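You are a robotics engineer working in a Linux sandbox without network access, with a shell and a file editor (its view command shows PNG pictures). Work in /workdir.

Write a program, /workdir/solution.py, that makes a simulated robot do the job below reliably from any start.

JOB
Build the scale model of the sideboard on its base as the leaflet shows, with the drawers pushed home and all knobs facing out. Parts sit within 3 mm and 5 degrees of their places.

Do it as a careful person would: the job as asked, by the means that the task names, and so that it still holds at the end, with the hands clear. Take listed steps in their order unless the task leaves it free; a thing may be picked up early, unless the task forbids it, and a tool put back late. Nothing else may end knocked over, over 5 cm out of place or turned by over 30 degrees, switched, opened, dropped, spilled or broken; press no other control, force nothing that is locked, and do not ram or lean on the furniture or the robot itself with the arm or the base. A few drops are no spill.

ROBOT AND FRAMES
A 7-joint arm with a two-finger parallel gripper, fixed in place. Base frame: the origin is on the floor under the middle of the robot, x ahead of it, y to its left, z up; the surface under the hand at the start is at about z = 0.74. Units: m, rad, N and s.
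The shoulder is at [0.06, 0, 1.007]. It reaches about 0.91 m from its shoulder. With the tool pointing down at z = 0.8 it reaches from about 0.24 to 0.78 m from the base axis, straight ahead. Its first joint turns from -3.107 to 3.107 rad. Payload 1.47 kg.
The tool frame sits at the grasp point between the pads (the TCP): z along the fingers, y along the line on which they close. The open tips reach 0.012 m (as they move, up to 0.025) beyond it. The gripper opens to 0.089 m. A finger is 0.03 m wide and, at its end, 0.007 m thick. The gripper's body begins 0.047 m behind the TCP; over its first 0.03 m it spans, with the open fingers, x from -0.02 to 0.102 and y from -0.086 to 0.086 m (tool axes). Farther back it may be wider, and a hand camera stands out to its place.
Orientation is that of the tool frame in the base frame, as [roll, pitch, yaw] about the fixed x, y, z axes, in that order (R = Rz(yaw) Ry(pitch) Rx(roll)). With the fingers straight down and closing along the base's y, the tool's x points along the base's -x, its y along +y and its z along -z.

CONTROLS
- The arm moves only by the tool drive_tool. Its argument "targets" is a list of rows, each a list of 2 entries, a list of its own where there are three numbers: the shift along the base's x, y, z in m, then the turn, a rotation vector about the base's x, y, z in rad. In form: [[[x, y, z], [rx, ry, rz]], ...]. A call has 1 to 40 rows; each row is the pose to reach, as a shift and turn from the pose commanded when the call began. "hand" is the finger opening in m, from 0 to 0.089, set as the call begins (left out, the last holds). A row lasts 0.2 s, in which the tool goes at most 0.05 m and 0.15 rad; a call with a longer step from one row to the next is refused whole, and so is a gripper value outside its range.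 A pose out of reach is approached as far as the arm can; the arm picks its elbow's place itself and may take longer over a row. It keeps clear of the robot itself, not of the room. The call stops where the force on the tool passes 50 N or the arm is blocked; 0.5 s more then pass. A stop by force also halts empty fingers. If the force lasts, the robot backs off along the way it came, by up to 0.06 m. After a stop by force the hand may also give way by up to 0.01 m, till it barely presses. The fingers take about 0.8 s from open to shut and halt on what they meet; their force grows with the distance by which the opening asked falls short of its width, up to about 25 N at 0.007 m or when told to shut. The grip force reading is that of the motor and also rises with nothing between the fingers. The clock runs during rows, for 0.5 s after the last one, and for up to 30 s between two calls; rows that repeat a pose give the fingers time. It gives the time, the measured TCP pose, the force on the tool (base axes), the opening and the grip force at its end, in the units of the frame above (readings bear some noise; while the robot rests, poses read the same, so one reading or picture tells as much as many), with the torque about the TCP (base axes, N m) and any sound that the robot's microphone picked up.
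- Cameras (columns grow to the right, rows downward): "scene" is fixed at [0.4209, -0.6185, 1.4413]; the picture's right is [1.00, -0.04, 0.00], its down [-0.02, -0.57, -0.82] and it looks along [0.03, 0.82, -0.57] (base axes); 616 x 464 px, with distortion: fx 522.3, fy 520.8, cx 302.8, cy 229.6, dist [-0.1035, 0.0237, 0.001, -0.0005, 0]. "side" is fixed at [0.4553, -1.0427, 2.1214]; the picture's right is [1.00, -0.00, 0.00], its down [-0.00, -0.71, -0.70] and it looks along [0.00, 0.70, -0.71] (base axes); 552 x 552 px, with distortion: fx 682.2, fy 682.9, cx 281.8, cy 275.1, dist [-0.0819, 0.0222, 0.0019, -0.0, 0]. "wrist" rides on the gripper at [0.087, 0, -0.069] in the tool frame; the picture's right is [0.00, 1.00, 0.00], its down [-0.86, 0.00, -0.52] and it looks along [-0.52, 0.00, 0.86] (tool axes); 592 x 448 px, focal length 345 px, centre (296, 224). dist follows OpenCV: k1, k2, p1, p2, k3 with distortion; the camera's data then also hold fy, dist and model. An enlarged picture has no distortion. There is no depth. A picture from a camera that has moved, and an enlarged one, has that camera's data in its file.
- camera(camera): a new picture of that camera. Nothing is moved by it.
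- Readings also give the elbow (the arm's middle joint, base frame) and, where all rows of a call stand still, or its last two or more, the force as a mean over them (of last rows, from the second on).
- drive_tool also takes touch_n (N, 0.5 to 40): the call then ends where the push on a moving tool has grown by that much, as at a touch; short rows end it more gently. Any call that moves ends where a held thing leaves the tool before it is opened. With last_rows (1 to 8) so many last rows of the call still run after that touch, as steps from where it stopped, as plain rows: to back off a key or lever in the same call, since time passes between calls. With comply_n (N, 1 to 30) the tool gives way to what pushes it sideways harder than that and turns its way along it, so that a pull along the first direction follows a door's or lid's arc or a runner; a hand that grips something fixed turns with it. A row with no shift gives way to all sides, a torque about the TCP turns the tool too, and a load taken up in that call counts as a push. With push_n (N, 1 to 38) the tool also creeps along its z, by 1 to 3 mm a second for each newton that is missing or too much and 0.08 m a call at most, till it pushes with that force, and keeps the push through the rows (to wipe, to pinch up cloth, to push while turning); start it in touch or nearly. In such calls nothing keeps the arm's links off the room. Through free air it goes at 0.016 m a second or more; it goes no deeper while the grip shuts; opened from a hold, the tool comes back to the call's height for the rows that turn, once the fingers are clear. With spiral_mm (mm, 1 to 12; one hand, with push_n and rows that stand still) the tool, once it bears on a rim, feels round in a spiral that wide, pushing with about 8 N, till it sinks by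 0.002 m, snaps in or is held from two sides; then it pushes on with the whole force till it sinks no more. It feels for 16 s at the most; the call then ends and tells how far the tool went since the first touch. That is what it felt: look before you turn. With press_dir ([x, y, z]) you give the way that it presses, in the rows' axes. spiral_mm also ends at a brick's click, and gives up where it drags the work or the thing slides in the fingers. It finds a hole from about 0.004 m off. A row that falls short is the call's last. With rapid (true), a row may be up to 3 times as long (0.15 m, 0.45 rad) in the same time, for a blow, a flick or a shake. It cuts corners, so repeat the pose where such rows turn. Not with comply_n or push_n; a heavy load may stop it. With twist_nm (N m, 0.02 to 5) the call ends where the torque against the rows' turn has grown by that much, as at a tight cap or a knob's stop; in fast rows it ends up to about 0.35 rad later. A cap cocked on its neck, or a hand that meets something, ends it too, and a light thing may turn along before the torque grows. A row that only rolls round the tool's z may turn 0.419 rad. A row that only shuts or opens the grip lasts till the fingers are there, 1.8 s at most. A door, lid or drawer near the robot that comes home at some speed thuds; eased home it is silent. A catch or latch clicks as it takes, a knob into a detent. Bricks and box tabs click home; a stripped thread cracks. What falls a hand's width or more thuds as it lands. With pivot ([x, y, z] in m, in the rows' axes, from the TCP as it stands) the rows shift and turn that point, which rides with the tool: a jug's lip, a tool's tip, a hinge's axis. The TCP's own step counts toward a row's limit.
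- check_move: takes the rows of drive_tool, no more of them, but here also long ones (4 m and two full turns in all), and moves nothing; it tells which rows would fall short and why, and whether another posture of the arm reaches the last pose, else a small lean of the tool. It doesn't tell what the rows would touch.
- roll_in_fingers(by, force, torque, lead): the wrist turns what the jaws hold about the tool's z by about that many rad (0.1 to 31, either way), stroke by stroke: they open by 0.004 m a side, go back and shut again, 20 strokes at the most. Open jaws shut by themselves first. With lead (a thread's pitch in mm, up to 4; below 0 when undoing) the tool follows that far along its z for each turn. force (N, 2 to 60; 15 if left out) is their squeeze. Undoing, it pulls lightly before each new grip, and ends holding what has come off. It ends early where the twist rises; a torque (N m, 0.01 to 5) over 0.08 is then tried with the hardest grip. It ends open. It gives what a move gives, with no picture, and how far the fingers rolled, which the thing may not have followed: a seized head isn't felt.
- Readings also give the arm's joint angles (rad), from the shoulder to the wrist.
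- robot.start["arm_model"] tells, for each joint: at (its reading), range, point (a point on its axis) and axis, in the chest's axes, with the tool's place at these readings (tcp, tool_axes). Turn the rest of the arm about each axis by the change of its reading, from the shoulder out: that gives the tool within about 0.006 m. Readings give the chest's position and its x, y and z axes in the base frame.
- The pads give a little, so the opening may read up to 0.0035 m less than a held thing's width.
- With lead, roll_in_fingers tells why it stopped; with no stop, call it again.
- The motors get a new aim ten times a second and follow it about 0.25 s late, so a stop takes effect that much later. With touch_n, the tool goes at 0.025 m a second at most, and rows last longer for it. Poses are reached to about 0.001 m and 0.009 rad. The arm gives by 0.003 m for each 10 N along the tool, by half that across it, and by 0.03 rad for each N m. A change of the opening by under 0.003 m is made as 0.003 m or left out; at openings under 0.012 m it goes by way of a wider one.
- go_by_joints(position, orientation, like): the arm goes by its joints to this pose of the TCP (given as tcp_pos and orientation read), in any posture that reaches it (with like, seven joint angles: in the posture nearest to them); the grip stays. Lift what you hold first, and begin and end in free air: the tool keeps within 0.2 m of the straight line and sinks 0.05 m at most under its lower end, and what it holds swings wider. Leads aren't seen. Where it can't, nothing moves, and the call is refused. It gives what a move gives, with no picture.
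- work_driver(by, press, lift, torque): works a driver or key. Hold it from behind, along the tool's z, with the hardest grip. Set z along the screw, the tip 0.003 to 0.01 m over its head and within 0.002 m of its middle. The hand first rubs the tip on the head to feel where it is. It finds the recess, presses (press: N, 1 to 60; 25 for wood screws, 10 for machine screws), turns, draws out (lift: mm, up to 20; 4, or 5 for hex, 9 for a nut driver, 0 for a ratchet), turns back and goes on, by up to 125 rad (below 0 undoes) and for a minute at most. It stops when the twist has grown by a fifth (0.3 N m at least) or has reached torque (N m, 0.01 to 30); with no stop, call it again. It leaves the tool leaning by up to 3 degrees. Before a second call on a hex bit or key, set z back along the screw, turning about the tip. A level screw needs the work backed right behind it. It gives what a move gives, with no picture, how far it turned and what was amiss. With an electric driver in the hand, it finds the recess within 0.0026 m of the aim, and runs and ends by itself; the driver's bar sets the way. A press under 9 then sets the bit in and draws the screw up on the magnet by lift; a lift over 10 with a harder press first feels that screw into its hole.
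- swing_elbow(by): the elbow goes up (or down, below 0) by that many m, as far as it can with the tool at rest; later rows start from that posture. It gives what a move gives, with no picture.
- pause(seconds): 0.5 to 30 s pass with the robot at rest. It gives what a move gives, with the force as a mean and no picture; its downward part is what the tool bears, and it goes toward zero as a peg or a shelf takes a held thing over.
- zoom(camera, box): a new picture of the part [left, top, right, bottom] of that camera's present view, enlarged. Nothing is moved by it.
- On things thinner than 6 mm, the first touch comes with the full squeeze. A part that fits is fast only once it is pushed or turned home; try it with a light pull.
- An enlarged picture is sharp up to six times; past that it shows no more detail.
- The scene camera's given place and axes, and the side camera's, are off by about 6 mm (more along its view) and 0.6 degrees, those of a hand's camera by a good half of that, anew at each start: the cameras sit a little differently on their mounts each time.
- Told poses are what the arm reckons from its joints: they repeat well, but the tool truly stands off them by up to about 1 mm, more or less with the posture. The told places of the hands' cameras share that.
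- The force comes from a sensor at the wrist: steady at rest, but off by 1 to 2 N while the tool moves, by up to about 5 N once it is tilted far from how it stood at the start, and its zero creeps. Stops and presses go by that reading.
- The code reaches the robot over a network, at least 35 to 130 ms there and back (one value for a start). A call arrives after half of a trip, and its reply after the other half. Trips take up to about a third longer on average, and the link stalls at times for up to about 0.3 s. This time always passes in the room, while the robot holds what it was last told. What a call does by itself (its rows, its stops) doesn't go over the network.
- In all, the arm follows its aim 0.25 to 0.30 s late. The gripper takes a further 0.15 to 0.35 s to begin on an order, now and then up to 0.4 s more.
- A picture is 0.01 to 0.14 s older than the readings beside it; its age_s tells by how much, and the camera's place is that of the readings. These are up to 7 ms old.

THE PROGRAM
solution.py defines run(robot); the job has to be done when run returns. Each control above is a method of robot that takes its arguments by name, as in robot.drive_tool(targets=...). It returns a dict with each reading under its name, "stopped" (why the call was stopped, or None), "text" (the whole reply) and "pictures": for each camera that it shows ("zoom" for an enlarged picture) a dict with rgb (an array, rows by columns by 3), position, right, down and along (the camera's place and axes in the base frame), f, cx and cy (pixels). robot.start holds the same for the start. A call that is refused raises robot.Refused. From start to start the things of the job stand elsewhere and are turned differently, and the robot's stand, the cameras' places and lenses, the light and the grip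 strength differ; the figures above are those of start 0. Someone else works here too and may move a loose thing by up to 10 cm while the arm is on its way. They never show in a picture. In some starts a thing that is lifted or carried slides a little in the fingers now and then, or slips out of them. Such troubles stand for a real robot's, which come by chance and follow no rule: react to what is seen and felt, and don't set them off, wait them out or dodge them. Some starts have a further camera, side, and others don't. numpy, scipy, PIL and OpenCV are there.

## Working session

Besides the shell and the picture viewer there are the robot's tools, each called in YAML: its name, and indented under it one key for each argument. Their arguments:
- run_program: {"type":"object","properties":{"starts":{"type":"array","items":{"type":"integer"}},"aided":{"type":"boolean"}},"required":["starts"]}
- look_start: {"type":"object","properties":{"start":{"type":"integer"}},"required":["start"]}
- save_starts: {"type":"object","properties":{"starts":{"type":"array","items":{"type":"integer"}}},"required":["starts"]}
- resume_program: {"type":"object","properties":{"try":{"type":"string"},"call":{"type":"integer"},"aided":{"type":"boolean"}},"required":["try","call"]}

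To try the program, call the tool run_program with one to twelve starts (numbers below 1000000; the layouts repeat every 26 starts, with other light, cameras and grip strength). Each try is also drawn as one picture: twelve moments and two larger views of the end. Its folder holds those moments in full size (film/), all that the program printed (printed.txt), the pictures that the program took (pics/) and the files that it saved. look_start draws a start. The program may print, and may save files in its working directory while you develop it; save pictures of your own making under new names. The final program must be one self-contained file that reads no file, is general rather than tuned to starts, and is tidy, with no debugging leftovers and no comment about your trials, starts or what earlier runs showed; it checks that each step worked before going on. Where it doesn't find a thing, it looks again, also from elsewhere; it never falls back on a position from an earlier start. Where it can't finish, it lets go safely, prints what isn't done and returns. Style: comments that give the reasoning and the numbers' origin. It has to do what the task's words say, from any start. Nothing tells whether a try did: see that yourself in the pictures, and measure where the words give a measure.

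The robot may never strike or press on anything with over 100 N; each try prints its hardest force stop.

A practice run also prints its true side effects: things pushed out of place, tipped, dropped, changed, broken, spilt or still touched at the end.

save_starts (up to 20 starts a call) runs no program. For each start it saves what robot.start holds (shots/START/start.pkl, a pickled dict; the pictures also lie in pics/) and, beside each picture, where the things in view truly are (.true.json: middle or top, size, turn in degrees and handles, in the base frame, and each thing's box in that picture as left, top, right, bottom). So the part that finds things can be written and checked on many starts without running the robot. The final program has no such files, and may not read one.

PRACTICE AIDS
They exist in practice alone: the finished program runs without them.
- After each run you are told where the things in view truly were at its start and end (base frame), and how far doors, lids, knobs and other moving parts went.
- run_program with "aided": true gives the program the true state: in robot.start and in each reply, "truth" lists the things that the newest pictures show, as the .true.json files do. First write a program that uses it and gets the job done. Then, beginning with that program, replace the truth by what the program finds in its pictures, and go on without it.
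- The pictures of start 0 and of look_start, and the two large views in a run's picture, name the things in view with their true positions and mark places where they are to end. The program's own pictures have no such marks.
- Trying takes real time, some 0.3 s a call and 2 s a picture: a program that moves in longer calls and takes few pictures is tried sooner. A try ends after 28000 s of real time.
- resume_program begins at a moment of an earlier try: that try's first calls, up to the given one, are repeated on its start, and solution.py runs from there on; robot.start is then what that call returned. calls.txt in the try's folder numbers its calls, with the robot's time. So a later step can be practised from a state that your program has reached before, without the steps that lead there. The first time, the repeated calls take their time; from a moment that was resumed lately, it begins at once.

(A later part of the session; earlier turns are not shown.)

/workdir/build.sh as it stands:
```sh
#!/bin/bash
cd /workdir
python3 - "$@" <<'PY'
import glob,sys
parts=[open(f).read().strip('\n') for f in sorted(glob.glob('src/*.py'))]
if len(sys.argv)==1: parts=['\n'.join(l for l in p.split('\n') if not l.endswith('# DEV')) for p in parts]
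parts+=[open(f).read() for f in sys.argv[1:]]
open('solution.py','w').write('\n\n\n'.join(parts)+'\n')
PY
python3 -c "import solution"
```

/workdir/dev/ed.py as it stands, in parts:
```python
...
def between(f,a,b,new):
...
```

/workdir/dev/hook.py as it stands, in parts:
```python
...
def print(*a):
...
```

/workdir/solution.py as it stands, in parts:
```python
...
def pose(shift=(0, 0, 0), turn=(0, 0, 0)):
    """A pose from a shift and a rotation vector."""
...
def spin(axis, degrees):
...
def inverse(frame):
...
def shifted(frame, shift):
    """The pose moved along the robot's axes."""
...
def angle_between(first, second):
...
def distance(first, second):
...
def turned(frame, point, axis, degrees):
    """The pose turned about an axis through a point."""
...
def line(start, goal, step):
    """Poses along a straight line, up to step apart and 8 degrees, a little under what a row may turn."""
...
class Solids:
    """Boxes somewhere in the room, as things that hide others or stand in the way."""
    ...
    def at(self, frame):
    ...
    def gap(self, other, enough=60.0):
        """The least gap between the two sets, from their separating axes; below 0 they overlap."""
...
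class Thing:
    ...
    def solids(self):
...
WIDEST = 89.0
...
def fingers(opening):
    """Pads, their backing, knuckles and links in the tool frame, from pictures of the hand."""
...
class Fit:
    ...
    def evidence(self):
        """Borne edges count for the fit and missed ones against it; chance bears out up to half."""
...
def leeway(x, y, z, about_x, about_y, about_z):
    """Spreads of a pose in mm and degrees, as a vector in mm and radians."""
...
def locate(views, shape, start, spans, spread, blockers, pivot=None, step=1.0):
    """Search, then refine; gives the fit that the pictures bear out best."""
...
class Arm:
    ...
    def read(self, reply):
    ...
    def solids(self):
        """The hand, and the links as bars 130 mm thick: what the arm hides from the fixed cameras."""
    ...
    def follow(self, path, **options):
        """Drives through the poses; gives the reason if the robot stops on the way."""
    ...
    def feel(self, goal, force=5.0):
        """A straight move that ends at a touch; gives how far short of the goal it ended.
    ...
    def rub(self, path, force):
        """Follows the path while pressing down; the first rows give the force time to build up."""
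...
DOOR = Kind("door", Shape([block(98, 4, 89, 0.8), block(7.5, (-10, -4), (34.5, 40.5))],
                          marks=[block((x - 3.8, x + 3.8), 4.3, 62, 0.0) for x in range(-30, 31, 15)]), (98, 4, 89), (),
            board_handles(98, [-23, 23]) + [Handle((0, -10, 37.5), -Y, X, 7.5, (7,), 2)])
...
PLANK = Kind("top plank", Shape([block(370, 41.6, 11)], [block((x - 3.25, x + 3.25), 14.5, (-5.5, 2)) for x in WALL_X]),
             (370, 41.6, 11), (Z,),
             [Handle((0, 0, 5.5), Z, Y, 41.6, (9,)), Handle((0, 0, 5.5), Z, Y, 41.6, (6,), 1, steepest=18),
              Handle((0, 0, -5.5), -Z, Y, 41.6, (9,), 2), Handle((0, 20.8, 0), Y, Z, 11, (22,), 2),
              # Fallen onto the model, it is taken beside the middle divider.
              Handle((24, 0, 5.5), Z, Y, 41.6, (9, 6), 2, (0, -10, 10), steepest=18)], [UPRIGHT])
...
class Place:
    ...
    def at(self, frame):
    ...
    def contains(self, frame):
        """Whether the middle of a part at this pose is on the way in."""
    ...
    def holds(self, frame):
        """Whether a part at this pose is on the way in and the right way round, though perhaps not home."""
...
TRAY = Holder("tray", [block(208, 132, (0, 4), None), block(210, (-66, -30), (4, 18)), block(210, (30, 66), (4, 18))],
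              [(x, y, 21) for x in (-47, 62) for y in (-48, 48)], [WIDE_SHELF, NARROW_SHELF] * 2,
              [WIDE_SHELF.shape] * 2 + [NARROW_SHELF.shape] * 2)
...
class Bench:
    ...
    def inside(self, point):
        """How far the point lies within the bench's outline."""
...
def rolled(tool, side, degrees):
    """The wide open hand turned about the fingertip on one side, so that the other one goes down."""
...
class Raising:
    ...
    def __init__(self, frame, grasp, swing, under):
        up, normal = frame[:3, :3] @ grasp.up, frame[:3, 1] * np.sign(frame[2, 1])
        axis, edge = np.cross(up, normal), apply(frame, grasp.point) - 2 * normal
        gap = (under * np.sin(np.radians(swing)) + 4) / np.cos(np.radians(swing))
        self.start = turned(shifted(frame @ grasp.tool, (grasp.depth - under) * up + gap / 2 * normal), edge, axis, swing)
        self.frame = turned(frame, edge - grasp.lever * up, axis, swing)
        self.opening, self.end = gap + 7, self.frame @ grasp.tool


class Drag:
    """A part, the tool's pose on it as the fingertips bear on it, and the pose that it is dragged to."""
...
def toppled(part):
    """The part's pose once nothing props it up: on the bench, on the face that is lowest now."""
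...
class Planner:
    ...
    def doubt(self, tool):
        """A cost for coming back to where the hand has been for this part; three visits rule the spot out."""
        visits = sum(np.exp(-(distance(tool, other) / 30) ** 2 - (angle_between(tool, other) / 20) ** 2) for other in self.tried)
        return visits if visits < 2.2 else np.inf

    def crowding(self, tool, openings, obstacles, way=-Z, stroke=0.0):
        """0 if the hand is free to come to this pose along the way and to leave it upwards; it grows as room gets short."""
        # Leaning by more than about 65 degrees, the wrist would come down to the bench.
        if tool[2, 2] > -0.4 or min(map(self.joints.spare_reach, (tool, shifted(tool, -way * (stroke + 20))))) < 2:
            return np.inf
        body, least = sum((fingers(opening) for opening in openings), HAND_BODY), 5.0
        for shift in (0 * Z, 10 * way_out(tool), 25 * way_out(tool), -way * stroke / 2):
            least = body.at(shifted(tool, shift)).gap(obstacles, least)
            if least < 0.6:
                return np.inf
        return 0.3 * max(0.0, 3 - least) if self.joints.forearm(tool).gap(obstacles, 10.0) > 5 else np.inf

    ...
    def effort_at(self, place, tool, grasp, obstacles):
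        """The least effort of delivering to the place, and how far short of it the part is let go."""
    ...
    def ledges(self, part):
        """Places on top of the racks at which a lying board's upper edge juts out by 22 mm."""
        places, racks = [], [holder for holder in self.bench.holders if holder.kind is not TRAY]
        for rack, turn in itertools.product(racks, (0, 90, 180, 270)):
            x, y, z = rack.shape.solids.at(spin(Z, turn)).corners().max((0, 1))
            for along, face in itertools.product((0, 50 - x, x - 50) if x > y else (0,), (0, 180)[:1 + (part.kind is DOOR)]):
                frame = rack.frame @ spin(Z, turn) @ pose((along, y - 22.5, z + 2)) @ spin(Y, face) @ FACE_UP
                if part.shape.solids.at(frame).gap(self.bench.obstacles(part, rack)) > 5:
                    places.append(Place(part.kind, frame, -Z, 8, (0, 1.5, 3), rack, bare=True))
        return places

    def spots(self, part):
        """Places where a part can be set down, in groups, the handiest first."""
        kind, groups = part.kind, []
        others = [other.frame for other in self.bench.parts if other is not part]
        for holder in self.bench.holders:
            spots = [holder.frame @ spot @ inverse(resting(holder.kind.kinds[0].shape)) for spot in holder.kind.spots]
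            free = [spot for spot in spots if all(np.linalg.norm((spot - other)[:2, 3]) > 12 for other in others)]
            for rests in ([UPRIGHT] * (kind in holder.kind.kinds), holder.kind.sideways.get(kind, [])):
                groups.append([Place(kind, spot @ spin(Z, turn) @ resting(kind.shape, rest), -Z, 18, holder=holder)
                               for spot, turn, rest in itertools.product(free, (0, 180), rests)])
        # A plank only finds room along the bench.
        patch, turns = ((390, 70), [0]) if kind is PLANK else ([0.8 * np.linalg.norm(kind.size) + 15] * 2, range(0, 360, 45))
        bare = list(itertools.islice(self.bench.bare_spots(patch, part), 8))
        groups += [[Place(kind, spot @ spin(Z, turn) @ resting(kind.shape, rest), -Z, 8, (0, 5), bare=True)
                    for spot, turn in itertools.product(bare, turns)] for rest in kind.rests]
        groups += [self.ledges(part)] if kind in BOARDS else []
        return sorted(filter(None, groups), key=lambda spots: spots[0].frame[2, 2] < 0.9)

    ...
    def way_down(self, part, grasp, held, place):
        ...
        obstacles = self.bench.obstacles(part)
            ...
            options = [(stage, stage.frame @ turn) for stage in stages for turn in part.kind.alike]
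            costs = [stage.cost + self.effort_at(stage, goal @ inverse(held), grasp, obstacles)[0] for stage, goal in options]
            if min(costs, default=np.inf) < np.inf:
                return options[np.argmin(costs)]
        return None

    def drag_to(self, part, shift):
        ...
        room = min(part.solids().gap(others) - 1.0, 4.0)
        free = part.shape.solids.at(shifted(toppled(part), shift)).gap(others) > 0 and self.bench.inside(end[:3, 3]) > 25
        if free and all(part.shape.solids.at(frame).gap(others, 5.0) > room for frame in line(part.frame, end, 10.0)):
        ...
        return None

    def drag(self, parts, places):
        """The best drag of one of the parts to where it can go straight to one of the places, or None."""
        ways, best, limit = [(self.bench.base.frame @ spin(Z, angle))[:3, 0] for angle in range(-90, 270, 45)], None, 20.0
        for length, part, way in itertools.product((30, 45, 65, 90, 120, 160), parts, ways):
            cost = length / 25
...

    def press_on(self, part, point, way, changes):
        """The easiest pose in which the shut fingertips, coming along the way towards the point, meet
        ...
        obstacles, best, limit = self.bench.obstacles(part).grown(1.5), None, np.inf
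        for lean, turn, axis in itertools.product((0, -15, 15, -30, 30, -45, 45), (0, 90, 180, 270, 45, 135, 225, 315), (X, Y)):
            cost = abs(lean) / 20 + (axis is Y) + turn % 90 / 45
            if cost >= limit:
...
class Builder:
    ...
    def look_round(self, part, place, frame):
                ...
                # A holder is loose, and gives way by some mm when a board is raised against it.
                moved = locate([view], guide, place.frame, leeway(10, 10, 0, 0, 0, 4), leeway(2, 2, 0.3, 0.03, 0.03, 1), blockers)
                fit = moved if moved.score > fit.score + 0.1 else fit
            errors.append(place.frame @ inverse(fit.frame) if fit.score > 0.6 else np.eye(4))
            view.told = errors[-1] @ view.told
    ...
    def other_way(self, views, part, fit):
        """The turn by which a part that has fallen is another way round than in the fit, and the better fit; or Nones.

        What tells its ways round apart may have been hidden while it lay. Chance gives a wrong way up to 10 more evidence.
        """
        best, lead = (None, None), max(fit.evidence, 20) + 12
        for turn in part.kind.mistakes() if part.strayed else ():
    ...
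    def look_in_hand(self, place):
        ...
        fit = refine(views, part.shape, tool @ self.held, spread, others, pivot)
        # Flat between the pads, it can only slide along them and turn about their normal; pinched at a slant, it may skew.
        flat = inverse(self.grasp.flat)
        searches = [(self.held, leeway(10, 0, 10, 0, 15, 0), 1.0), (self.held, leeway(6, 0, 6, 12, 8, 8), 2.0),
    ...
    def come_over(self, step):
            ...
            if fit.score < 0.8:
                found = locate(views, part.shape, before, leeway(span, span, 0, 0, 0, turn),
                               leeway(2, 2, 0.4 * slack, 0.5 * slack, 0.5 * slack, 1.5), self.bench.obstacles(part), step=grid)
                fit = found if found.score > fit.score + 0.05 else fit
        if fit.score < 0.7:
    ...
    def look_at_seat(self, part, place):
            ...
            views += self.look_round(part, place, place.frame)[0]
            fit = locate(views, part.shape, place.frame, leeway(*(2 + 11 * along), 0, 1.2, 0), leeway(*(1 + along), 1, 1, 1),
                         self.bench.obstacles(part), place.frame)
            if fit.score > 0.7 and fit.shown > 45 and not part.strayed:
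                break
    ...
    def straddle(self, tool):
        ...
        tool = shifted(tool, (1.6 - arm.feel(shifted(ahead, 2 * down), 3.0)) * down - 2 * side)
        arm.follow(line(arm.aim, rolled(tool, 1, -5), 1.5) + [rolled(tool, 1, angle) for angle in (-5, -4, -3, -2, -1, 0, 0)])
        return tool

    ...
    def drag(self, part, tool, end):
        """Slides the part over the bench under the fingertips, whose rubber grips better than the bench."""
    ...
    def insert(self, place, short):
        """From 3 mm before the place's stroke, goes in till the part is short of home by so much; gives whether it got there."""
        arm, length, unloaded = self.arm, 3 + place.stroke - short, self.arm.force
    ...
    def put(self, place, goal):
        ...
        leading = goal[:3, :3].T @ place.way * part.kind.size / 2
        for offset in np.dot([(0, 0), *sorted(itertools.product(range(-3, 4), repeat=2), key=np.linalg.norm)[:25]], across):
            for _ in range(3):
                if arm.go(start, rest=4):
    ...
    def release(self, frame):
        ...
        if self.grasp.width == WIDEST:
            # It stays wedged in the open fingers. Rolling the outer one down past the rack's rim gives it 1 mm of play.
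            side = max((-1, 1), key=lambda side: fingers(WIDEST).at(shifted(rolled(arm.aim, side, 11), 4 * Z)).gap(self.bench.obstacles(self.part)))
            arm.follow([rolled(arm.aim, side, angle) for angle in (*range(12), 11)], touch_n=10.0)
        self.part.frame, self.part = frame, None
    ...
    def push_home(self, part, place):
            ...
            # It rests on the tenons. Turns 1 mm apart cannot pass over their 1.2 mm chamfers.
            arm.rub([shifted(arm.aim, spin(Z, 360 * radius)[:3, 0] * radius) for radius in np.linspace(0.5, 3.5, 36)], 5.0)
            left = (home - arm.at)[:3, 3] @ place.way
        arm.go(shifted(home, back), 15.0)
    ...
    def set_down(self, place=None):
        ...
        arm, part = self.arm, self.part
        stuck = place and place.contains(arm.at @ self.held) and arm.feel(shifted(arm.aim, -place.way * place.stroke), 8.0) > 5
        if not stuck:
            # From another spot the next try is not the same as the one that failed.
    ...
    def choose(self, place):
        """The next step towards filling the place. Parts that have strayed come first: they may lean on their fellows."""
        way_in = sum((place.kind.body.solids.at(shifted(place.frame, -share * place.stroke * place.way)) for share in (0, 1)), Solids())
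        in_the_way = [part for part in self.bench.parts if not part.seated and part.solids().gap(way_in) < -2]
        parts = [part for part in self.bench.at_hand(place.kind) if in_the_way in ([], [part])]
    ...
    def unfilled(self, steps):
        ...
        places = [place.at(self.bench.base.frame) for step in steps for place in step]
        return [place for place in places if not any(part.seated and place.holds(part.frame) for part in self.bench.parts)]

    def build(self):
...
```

```bash
cd /workdir; cat > /tmp/e.py <<'EOF'
from dev.ed import *
sub(F,'''        self.start = turned(shifted(frame @ grasp.tool, (grasp.depth - under) * up + gap / 2 * normal), edge, axis, swing)
''','''        level = shifted(frame @ grasp.tool, (grasp.depth - under) * up + gap / 2 * normal)
        self.start = turned(level, edge, axis, swing)
''')
sub(F,'''        visits = sum(np.exp(-(distance(tool, other) / 30) ** 2 - (angle_between(tool, other) / 20) ** 2) for other in self.tried)
''','''        visits = sum(np.exp(-(distance(tool, other) / 30) ** 2 - (angle_between(tool, other) / 20) ** 2)
                     for other in self.tried)
''')
sub(F,'''"""0 if the hand is free to come to this pose along the way and to leave it upwards; it grows as room gets short."""''',
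'''"""0 if the hand is free to come here along the way and to leave upwards; it grows as room gets short."""''')
sub(F,'''            for along, face in itertools.product((0, 50 - x, x - 50) if x > y else (0,), (0, 180)[:1 + (part.kind is DOOR)]):
''','''            for along, face in itertools.product((0, 50 - x, x - 50) if x > y else (0,), faces):
''')
sub(F,'''        places, racks = [], [holder for holder in self.bench.holders if holder.kind is not TRAY]
''','''        places, racks = [], [holder for holder in self.bench.holders if holder.kind is not TRAY]
        faces = (0, 180) if part.kind is DOOR else (0,)
''')
sub(F,'''        # A plank only finds room along the bench.
        patch, turns = ((390, 70), [0]) if kind is PLANK else ([0.8 * np.linalg.norm(kind.size) + 15] * 2, range(0, 360, 45))
''','''        # A plank only finds room along the bench.
        side = 0.8 * np.linalg.norm(kind.size) + 15
        patch, turns = ((390, 70), [0]) if kind is PLANK else ((side, side), range(0, 360, 45))
''')
sub(F,'''            costs = [stage.cost + self.effort_at(stage, goal @ inverse(held), grasp, obstacles)[0] for stage, goal in options]
''','''            costs = [stage.cost + self.effort_at(stage, goal @ inverse(held), grasp, obstacles)[0]
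                     for stage, goal in options]
''')
between(F,'''        free = part.shape.solids.at(shifted(toppled(part), shift))''','''    def drag(self, parts, places):''','''        if (part.shape.solids.at(shifted(toppled(part), shift)).gap(others) <= 0 or self.bench.inside(end[:3, 3]) <= 25
                or any(part.shape.solids.at(at).gap(others, 5.0) <= room for at in line(part.frame, end, 10.0))):
            return None
        # Where the hand cannot get at its middle, it is pulled by a point 6 mm inside its leading edge.
        to_edge = shift / np.abs(2 * shift @ part.frame[:3, :3] / part.kind.size).max()
        changes = [pose(share * shift) for share in (0.25, 0.5, 0.75, 1)]
        for ahead in (0 * Z, to_edge - 6 * shift / np.linalg.norm(shift)):
            tool = self.press_on(part, part.frame[:3, 3] + ahead, -Z, changes)
            if tool is not None:
                return Drag(part, tool, end)
        return None

''')
sub(F,'''        ways, best, limit = [(self.bench.base.frame @ spin(Z, angle))[:3, 0] for angle in range(-90, 270, 45)], None, 20.0
''','''        ways = [(self.bench.base.frame @ spin(Z, angle))[:3, 0] for angle in range(-90, 270, 45)]
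        best, limit = None, 20.0
''')
sub(F,'''        for lean, turn, axis in itertools.product((0, -15, 15, -30, 30, -45, 45), (0, 90, 180, 270, 45, 135, 225, 315), (X, Y)):
''','''        leans, turns = (0, -15, 15, -30, 30, -45, 45), (0, 90, 180, 270, 45, 135, 225, 315)
        for lean, turn, axis in itertools.product(leans, turns, (X, Y)):
''')
sub(F,'''                moved = locate([view], guide, place.frame, leeway(10, 10, 0, 0, 0, 4), leeway(2, 2, 0.3, 0.03, 0.03, 1), blockers)
''','''                moved = locate([view], guide, place.frame, leeway(10, 10, 0, 0, 0, 4),
                               leeway(2, 2, 0.3, 0.03, 0.03, 1), blockers)
''')
sub(F,'''        """The turn by which a part that has fallen is another way round than in the fit, and the better fit; or Nones.

        What tells its ways round apart may have been hidden while it lay. Chance gives a wrong way up to 10 more evidence.
''','''        """The turn by which a part that has fallen is another way round than in the fit, and the better fit; or Nones.

        What tells its ways round apart may have been hidden while it lay. Chance gives a wrong way
        up to 10 more evidence, so a lead of 12 is asked for.
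''')
sub(F,'''        # Flat between the pads, it can only slide along them and turn about their normal; pinched at a slant, it may skew.
''','''        # Flat between the pads, it can only slide along them and turn about their normal.
        # Pinched at a slant, it may also skew.
''')
sub(F,'''                found = locate(views, part.shape, before, leeway(span, span, 0, 0, 0, turn),
                               leeway(2, 2, 0.4 * slack, 0.5 * slack, 0.5 * slack, 1.5), self.bench.obstacles(part), step=grid)
''','''                spread = leeway(2, 2, 0.4 * slack, 0.5 * slack, 0.5 * slack, 1.5)
                found = locate(views, part.shape, before, leeway(span, span, 0, 0, 0, turn), spread,
                               self.bench.obstacles(part), step=grid)
''')
sub(F,'''            fit = locate(views, part.shape, place.frame, leeway(*(2 + 11 * along), 0, 1.2, 0), leeway(*(1 + along), 1, 1, 1),
                         self.bench.obstacles(part), place.frame)
''','''            fit = locate(views, part.shape, place.frame, leeway(*(2 + 11 * along), 0, 1.2, 0),
                         leeway(*(1 + along), 1, 1, 1), self.bench.obstacles(part), place.frame)
''')
sub(F,'''        arm.follow(line(arm.aim, rolled(tool, 1, -5), 1.5) + [rolled(tool, 1, angle) for angle in (-5, -4, -3, -2, -1, 0, 0)])
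''','''        righting = [rolled(tool, 1, angle) for angle in (-5, -4, -3, -2, -1, 0, 0)]
        arm.follow(line(arm.aim, righting[0], 1.5) + righting)
''')
sub(F,'''"""From 3 mm before the place's stroke, goes in till the part is short of home by so much; gives whether it got there."""''',
'''"""From 3 mm before the stroke, goes in till the part is so much short of home; gives whether it got there."""''')
sub(F,'''        for offset in np.dot([(0, 0), *sorted(itertools.product(range(-3, 4), repeat=2), key=np.linalg.norm)[:25]], across):
''','''        nearest_first = sorted(itertools.product(range(-3, 4), repeat=2), key=np.linalg.norm)
        for offset in np.dot([(0, 0), *nearest_first[:25]], across):
''')
sub(F,'''            # It stays wedged in the open fingers. Rolling the outer one down past the rack's rim gives it 1 mm of play.
            side = max((-1, 1), key=lambda side: fingers(WIDEST).at(shifted(rolled(arm.aim, side, 11), 4 * Z)).gap(self.bench.obstacles(self.part)))
''','''            # It stays wedged in the open fingers. Rolling the outer one down past the rack's rim gives 1 mm of play.
            tips, obstacles = fingers(WIDEST), self.bench.obstacles(self.part)
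            side = max((-1, 1), key=lambda side: tips.at(shifted(rolled(arm.aim, side, 11), 4 * Z)).gap(obstacles))
''')
sub(F,'''            arm.rub([shifted(arm.aim, spin(Z, 360 * radius)[:3, 0] * radius) for radius in np.linspace(0.5, 3.5, 36)], 5.0)
''','''            spiral = [spin(Z, 360 * radius)[:3, 0] * radius for radius in np.linspace(0.5, 3.5, 36)]
            arm.rub([shifted(arm.aim, shift) for shift in spiral], 5.0)
''')
sub(F,'''        stuck = place and place.contains(arm.at @ self.held) and arm.feel(shifted(arm.aim, -place.way * place.stroke), 8.0) > 5
''','''        inside = place and place.contains(arm.at @ self.held)
        stuck = inside and arm.feel(shifted(arm.aim, -place.way * place.stroke), 8.0) > 5
''')
sub(F,'''"""The next step towards filling the place. Parts that have strayed come first: they may lean on their fellows."""''',
'''"""The next step towards filling the place. Strayed parts come first: they may lean on their fellows."""''')
sub(F,'''        way_in = sum((place.kind.body.solids.at(shifted(place.frame, -share * place.stroke * place.way)) for share in (0, 1)), Solids())
''','''        body = place.kind.body.solids
        way_in = body.at(place.frame) + body.at(shifted(place.frame, -place.stroke * place.way))
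''')
sub(F,'''        return [place for place in places if not any(part.seated and place.holds(part.frame) for part in self.bench.parts)]
''','''        seated = [part for part in self.bench.parts if part.seated]
        return [place for place in places if not any(place.holds(part.frame) for part in seated)]
''')
EOF
PYTHONPATH=. python3 /tmp/e.py && ./build.sh; for f in src/*.py; do awk 'length>120 && !/# DEV$/ {print FILENAME":"NR": "$0}' $f; done; python3 /tmp/unused.py; python3 -m pyflakes solution.py 2>&1 | head; diff <(python3 -c "import ast;print(ast.unparse(ast.parse(open('/tmp/sol_v10.py').read())))") <(python3 -c "import ast;print(ast.unparse(ast.parse(open('solution.py').read())))") | grep -c '^>' ; cat dev/cases.txt | head -40
```

```text
unused def __add__
attrs set()
python3.13: No module named pyflakes
112
030_start54:0 030_start55:4,6 030_start57:2 030_start58:0,3 030_start59:1,2 031_start35:4 031_start64:0 035_start114:0 038_start135:0,1,3 038_start136:0,2,7 038_start137:0,1,3 038_start138:3,5,11,13 038_start140:2,3,6
```

```bash
cd /workdir; cat > /tmp/names.py <<'EOF'
import symtable, builtins, solution
src=open('solution.py').read()
def walk(t):
    for s in t.get_symbols():
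        if s.is_global() and s.is_referenced() and not hasattr(solution,s.get_name()) and not hasattr(builtins,s.get_name()):
            print('undefined',t.get_name(),s.get_name())
        if t.get_type()=='function' and s.is_local() and s.is_assigned() and not s.is_referenced() and not s.is_parameter() and s.get_name()!='_':
            if not any(s.get_name() in [x.get_name() for x in c.get_symbols() if x.is_free()] for c in t.get_children()):
                print('unused',t.get_name(),s.get_name())
    for c in t.get_children(): walk(c)
walk(symtable.symtable(src,'s','exec'))
EOF
PYTHONPATH=. dev/py /tmp/names.py; cat dev/t_case.py; nproc
```

```text
# plan chain for the last state of recorded searches: RUN[:k]
from dev.t_plan2 import *
def load_case(run,k):
    R=pickle.load(open(f'runs/{run}/rec.pkl','rb')); d=drops(run)[k]; b=bench_from(d['state'],R); part=b.parts[d['part']]
    if d.get('found') is not None: part.frame=levelled(part.kind,d['found'])
    first=bench_from(R['states'][0],R)
    grid=apply(b.base.frame,np.array(list(itertools.product(range(-700, 700, 10), range(-400, 300, 10), [TABLE - BASE_TOP]))))
    cov=solids_of([p for p in first.parts if p.kind in (PLANK,DRAWER)]).grown(30.).contain(grid)&[b.inside(p)>0 for p in grid]
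    b.green=grid[cov|(cKDTree(b.green).query(grid[:,:2])[0]<3),:2]
    return b,part,d.get('found') is not None
def go(a):
    run,k=a; b,part,ok=load_case(run,k)
    return f'{run}:{k} {part.kind.name} z{part.frame[2,3]:.0f} up {part.frame[2,:3].round(2)}: '+(chain(b,part) if ok else 'not found')
def cases(args):
    J=[]
    for a in args:
        run=a.split(':')[0]
        if ':' in a: J+=[(run,int(k)) for k in a.split(':')[1].split(',')]; continue
        seen=[]
        for k,d in enumerate(drops(run)):
            f=d.get('found')
            if f is not None and all(distance(f,o)>5 for o in seen): seen.append(f); J.append((run,k))
    return J
if __name__=='__main__':
    with mp.Pool(2) as p:
        for o in p.imap(go,cases(sys.argv[1:]),1): print(o,flush=True)
2Traceback (most recent call last):
  File "/tmp/names.py", line 1, in <module>
    import symtable, builtins, solution
  File "/workdir/solution.py", line 21, in <module>
    import cv2
ModuleNotFoundError: No module named 'cv2'
```

```bash
cd /workdir; cat dev/py; cp /tmp/names.py dev/names.py; dev/py -m dev.names; (time dev/py -m dev.t_case $(cat dev/cases.txt) > /tmp/case_new.txt 2>&1); cut -c1-220 /tmp/case_new.txt
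```

```text
#!/bin/bash
export OMP_NUM_THREADS=1 OPENBLAS_NUM_THREADS=1 PYTHONPATH=$PYTHONPATH:/workdir
cd /workdir; exec python3 "$@"
undefined top x
undefined top s
undefined top k
undefined top turn
undefined top shelf
undefined top board
undefined top z
undefined top y
undefined top length
undefined top kind
unused genexpr k
unused __init__ filled
unused __init__ hollow
unused poses blur
unused candidates offset
unused find_leaflet fit_from
unused take_stock along
unused take_stock top
unused take_stock corners
unused flat_guesses bearers
unused flat_guesses underside
unused spots others
unused spots turns
unused spots bare
unused way_down obstacles
unused drag held
unused release side
unused choose way_in
unused choose in_the_way
unused unfilled seated
030_start54:0 narrow backboard z742 up [ 0.  1. -0.]: ledge w89 d3 c4.0 0>0 11s | place SCOOP48 w4 d16 c0.0 42>0 0s
030_start55:4 door z757 up [0.  1.  0.1]: place SCOOP48 w4 d6 c1.4 37>8 1s
030_start55:6 door z754 up [-0.    1.    0.06]: NONE 29s
030_start57:2 narrow backboard z757 up [-0.01 -0.95  0.32]: stage SCOOP48 w4 d16 c3.5 39>60 2s | place w4 d16 c0.0 0>0 0s
030_start58:0 wide backboard z742 up [-0. -1. -0.]: NONE 6s
030_start58:3 narrow backboard z782 up [-0.   -1.    0.07]: place SCOOP35 w4 d16 c0.4 51>8 0s
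030_start59:1 narrow backboard z758 up [-0.4   0.92  0.06]: NONE 8s
030_start59:2 narrow backboard z742 up [-0.  1.  0.]: drag 30/0 8s | ledge w68 d3 c3.0 0>0 8s | place SCOOP35 w4 d16 c0.0 55>0 0s
031_start35:4 narrow backboard z742 up [-0.  1.  0.]: NONE 5s
031_start64:0 narrow backboard z757 up [-0.43 -0.9   0.01]: turned SCOOP35 w4 d16 c2.0 30>0 4s | place w4 d16 c3.5 30>60 0s
035_start114:0 narrow backboard z742 up [-0.  1. -0.]: ledge w68 d3 c3.0 0>0 9s | place SCOOP48 w4 d16 c0.0 42>0 0s
038_start135:0 wide backboard z805 up [ 0.   -0.23 -0.97]: place w4 d6 c1.0 13>0 0s
038_start135:1 narrow backboard z764 up [0.31 0.95 0.02]: stage SCOOP48 w4 d16 c2.2 45>45 1s | place w4 d16 c0.0 0>0 0s
038_start135:3 narrow backboard z763 up [ 0.31  0.95 -0.  ]: stage SCOOP48 w4 d16 c2.2 44>45 2s | place w4 d16 c0.0 0>0 0s
038_start136:0 wide backboard z759 up [ 0.   -0.93  0.37]: place SCOOP58 w4 d6 c1.0 10>0 0s
038_start136:2 wide backboard z742 up [-0. -1. -0.]: drag 30/0 8s | ledge w89 d3 c4.0 0>0 7s | place SCOOP48 w4 d16 c0.0 42>0 0s
038_start136:7 narrow backboard z768 up [-0. -1. -0.]: place SCOOP58 w4 d16 c0.9 36>18 1s
038_start137:0 wide backboard z756 up [ 0.   -0.95  0.32]: NONE 6s
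038_start137:1 wide backboard z756 up [-0.   -0.95  0.31]: NONE 7s
038_start137:3 narrow backboard z778 up [ 0.   -0.56  0.83]: stage w4 d16 c4.2 54>45 1s | place w4 d16 c0.0 0>0 0s
038_start138:3 door z768 up [-0. -1. -0.]: ledge w8 d7 c2.0 0>0 25s | place SCOOP35 w4 d16 c0.0 55>0 0s
038_start138:5 door z742 up [ 0. -1. -0.]: stage w8 d7 c3.5 30>60 0s | place w4 d16 c0.0 0>0 0s
038_start138:11 door z747 up [-0.01  0.99  0.1 ]: place SCOOP58 w4 d6 c3.2 50>45 0s
038_start138:13 door z747 up [0.   0.99 0.11]: place SCOOP48 w4 d6 c1.0 36>0 0s
038_start140:2 narrow backboard z753 up [ 0.01 -0.97 -0.24]: place SCOOP58 w4 d16 c0.4 19>8 1s
038_start140:3 narrow backboard z768 up [-0.  1.  0.]: drag 120/0 14s | ledge w68 d3 c3.0 0>0 11s | place SCOOP48 w4 d16 c0.0 42>0 0s
038_start140:6 narrow backboard z762 up [ 0.19 -0.93 -0.3 ]: place SCOOP58 w4 d6 c1.4 14>8 1s
real	1m31.919s
user	2m59.576s
sys	0m0.704s
```

```bash
cd /workdir; ./build.sh; grep -c DEV solution.py; wc -l solution.py; cp -r src /tmp/src_v11
```

```text
0
2341 solution.py
```

run_program:
  starts: [208,211,218]

```text
start 208: the program ran to its end; ended at 929 s after 610 calls; force stops 0; side effects: none; picture: runs/052_start208/film.png
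truly, at the start (base frame, m): model end middle [-0.001, 0.512, 0.8], turned -50.0 degrees; model divider middle [-0.03, 0.547, 0.8], turned -50.0 degrees; model divider middle [0.029, 0.476, 0.8], turned -50.0 degrees; model divider middle [0.089, 0.406, 0.8], turned -50.0 degrees; model end middle [0.059, 0.441, 0.8], turned 130.0 degrees; wide model shelf middle [0.105, 0.662, 0.761], turned -65.0 degrees; wide model backboard middle [0.622, 0.127, 0.793], turned -47.0 degrees; narrow model shelf middle [0.151, 0.563, 0.761], turned -65.0 degrees; narrow model backboard middle [0.566, 0.076, 0.793], turned -47.0 degrees; narrow model shelf middle [0.238, 0.603, 0.761], turned -65.0 degrees; narrow model backboard middle [0.594, 0.101, 0.793], turned -47.0 degrees; wide model shelf middle [0.192, 0.702, 0.761], turned -65.0 degrees; wide model backboard middle [0.65, 0.153, 0.793], turned -47.0 degrees; model drawer middle [0.705, -0.038, 0.76], turned -101.0 degrees; model drawer middle [0.824, 0.173, 0.76], turned 14.0 degrees; model drawer middle [0.609, 0.307, 0.76], turned 51.0 degrees
truly, at the end (base frame, m): model end middle [0.292, 0.465, 0.817], turned -45.0 degrees; model divider middle [0.363, 0.394, 0.817], turned -45.0 degrees; model divider middle [0.414, 0.343, 0.817], turned -45.0 degrees; model divider middle [0.465, 0.292, 0.817], turned -45.0 degrees; model end middle [0.536, 0.222, 0.817], turned 135.0 degrees; wide model shelf middle [0.327, 0.431, 0.817], turned -45.0 degrees; wide model backboard middle [0.526, 0.281, 0.817], turned 135.0 degrees; narrow model shelf middle [0.389, 0.369, 0.817], turned -45.0 degrees; narrow model backboard middle [0.464, 0.343, 0.817], turned 135.0 degrees; narrow model shelf middle [0.44, 0.318,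 0.817], turned -45.0 degrees; narrow model backboard middle [0.414, 0.394, 0.817], turned 135.0 degrees; wide model shelf middle [0.501, 0.256, 0.817], turned -45.0 degrees; wide model backboard middle [0.352, 0.455, 0.817], turned 135.0 degrees; model drawer middle [0.433, 0.312, 0.792], turned -45.0 degrees; model drawer middle [0.383, 0.363, 0.84], turned -45.0 degrees; model drawer middle [0.383, 0.363, 0.792], turned -45.0 degrees
The sideboard is built.

start 211: the program ran to its end; ended at 924 s after 621 calls; force stops 0; side effects: none; picture: runs/052_start211/film.png
truly, at the start (base frame, m): model end middle [0.366, 0.269, 0.8], turned -88.0 degrees; model divider middle [0.365, 0.314, 0.8], turned -88.0 degrees; model divider middle [0.367, 0.222, 0.8], turned -88.0 degrees; model divider middle [0.37, 0.13, 0.8], turned -88.0 degrees; model end middle [0.369, 0.176, 0.8], turned 92.0 degrees; wide model shelf middle [0.554, 0.325, 0.761], turned -113.0 degrees; wide model backboard middle [0.448, -0.39, 0.793], turned -90.0 degrees; narrow model shelf middle [0.511, 0.225, 0.761], turned -113.0 degrees; narrow model backboard middle [0.372, -0.39, 0.793], turned -90.0 degrees; narrow model shelf middle [0.6, 0.188, 0.761], turned -113.0 degrees; narrow model backboard middle [0.41, -0.39, 0.793], turned -90.0 degrees; wide model shelf middle [0.642, 0.288, 0.761], turned -113.0 degrees; wide model backboard middle [0.486, -0.391, 0.793], turned -90.0 degrees; model drawer middle [0.59, -0.358, 0.76], turned 113.0 degrees; model drawer middle [0.442, -0.566, 0.76], turned 73.0 degrees; model drawer middle [0.678, -0.521, 0.76], turned 150.0 degrees
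truly, at the end (base frame, m): model end middle [0.485, 0.072, 0.817], turned -90.0 degrees; model divider middle [0.485, -0.172, 0.817], turned -90.0 degrees; model divider middle [0.485, -0.1, 0.817], turned -90.0 degrees; model divider middle [0.485, -0.028, 0.817], turned -90.0 degrees; model end middle [0.486, -0.272, 0.817], turned 90.0 degrees; wide model shelf middle [0.486, 0.023, 0.817], turned -90.0 degrees; wide model backboard middle [0.52, 0.024, 0.817], turned -90.0 degrees; narrow model shelf middle [0.486, -0.064, 0.817], turned -90.0 degrees; narrow model backboard middle [0.521, -0.063, 0.817], turned -90.0 degrees; narrow model shelf middle [0.486, -0.136, 0.817], turned -90.0 degrees; narrow model backboard middle [0.521, -0.135, 0.817], turned -90.0 degrees; wide model shelf middle [0.486, -0.223, 0.817], turned -90.0 degrees; wide model backboard middle [0.52, -0.222, 0.817], turned -90.0 degrees; model drawer middle [0.477, -0.064, 0.792], turned -90.0 degrees; model drawer middle [0.477, -0.136, 0.792], turned -90.0 degrees; model drawer middle [0.477, -0.064, 0.84], turned -90.0 degrees
The sideboard is built.

start 218: the program ran to its end; ended at 970 s after 650 calls; force stops 0; side effects: none; picture: runs/052_start218/film.png
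truly, at the start (base frame, m): model end middle [0.043, 0.585, 0.8], turned -61.0 degrees; model divider middle [0.021, 0.625, 0.8], turned -61.0 degrees; model divider middle [0.065, 0.545, 0.8], turned -61.0 degrees; model divider middle [0.11, 0.464, 0.8], turned -61.0 degrees; model end middle [0.088, 0.504, 0.8], turned 119.0 degrees; wide model shelf middle [0.118, 0.705, 0.761], turned -41.0 degrees; wide model backboard middle [0.613, 0.155, 0.793], turned -56.0 degrees; narrow model shelf middle [0.2, 0.633, 0.761], turned -41.0 degrees; narrow model backboard middle [0.55, 0.112, 0.793], turned -56.0 degrees; narrow model shelf middle [0.263, 0.705, 0.761], turned -41.0 degrees; narrow model backboard middle [0.582, 0.133, 0.793], turned -56.0 degrees; wide model shelf middle [0.181, 0.777, 0.761], turned -41.0 degrees; wide model backboard middle [0.644, 0.176, 0.793], turned -56.0 degrees; model drawer middle [0.698, -0.002, 0.76], turned 132.0 degrees; model drawer middle [0.79, 0.084, 0.76], turned 44.0 degrees; model drawer middle [0.801, 0.342, 0.76], turned -92.0 degrees
truly, at the end (base frame, m): model end middle [0.292, 0.536, 0.817], turned -45.0 degrees; model divider middle [0.363, 0.465, 0.817], turned -45.0 degrees; model divider middle [0.414, 0.414, 0.817], turned -45.0 degrees; model divider middle [0.465, 0.363, 0.817], turned -45.0 degrees; model end middle [0.535, 0.292, 0.817], turned 135.0 degrees; wide model shelf middle [0.327, 0.501, 0.817], turned -45.0 degrees; wide model backboard middle [0.526, 0.352, 0.817], turned 135.0 degrees; narrow model shelf middle [0.389, 0.439, 0.817], turned -45.0 degrees; narrow model backboard middle [0.464, 0.413, 0.817], turned 135.0 degrees; narrow model shelf middle [0.44, 0.389, 0.817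], turned -45.0 degrees; narrow model backboard middle [0.413, 0.464, 0.817], turned 135.0 degrees; wide model shelf middle [0.501, 0.327, 0.817], turned -45.0 degrees; wide model backboard middle [0.352, 0.526, 0.817], turned 135.0 degrees; model drawer middle [0.383, 0.434, 0.792], turned -45.0 degrees; model drawer middle [0.434, 0.382, 0.792], turned -45.0 degrees; model drawer middle [0.383, 0.434, 0.84], turned -45.0 degrees
The sideboard is built.
```

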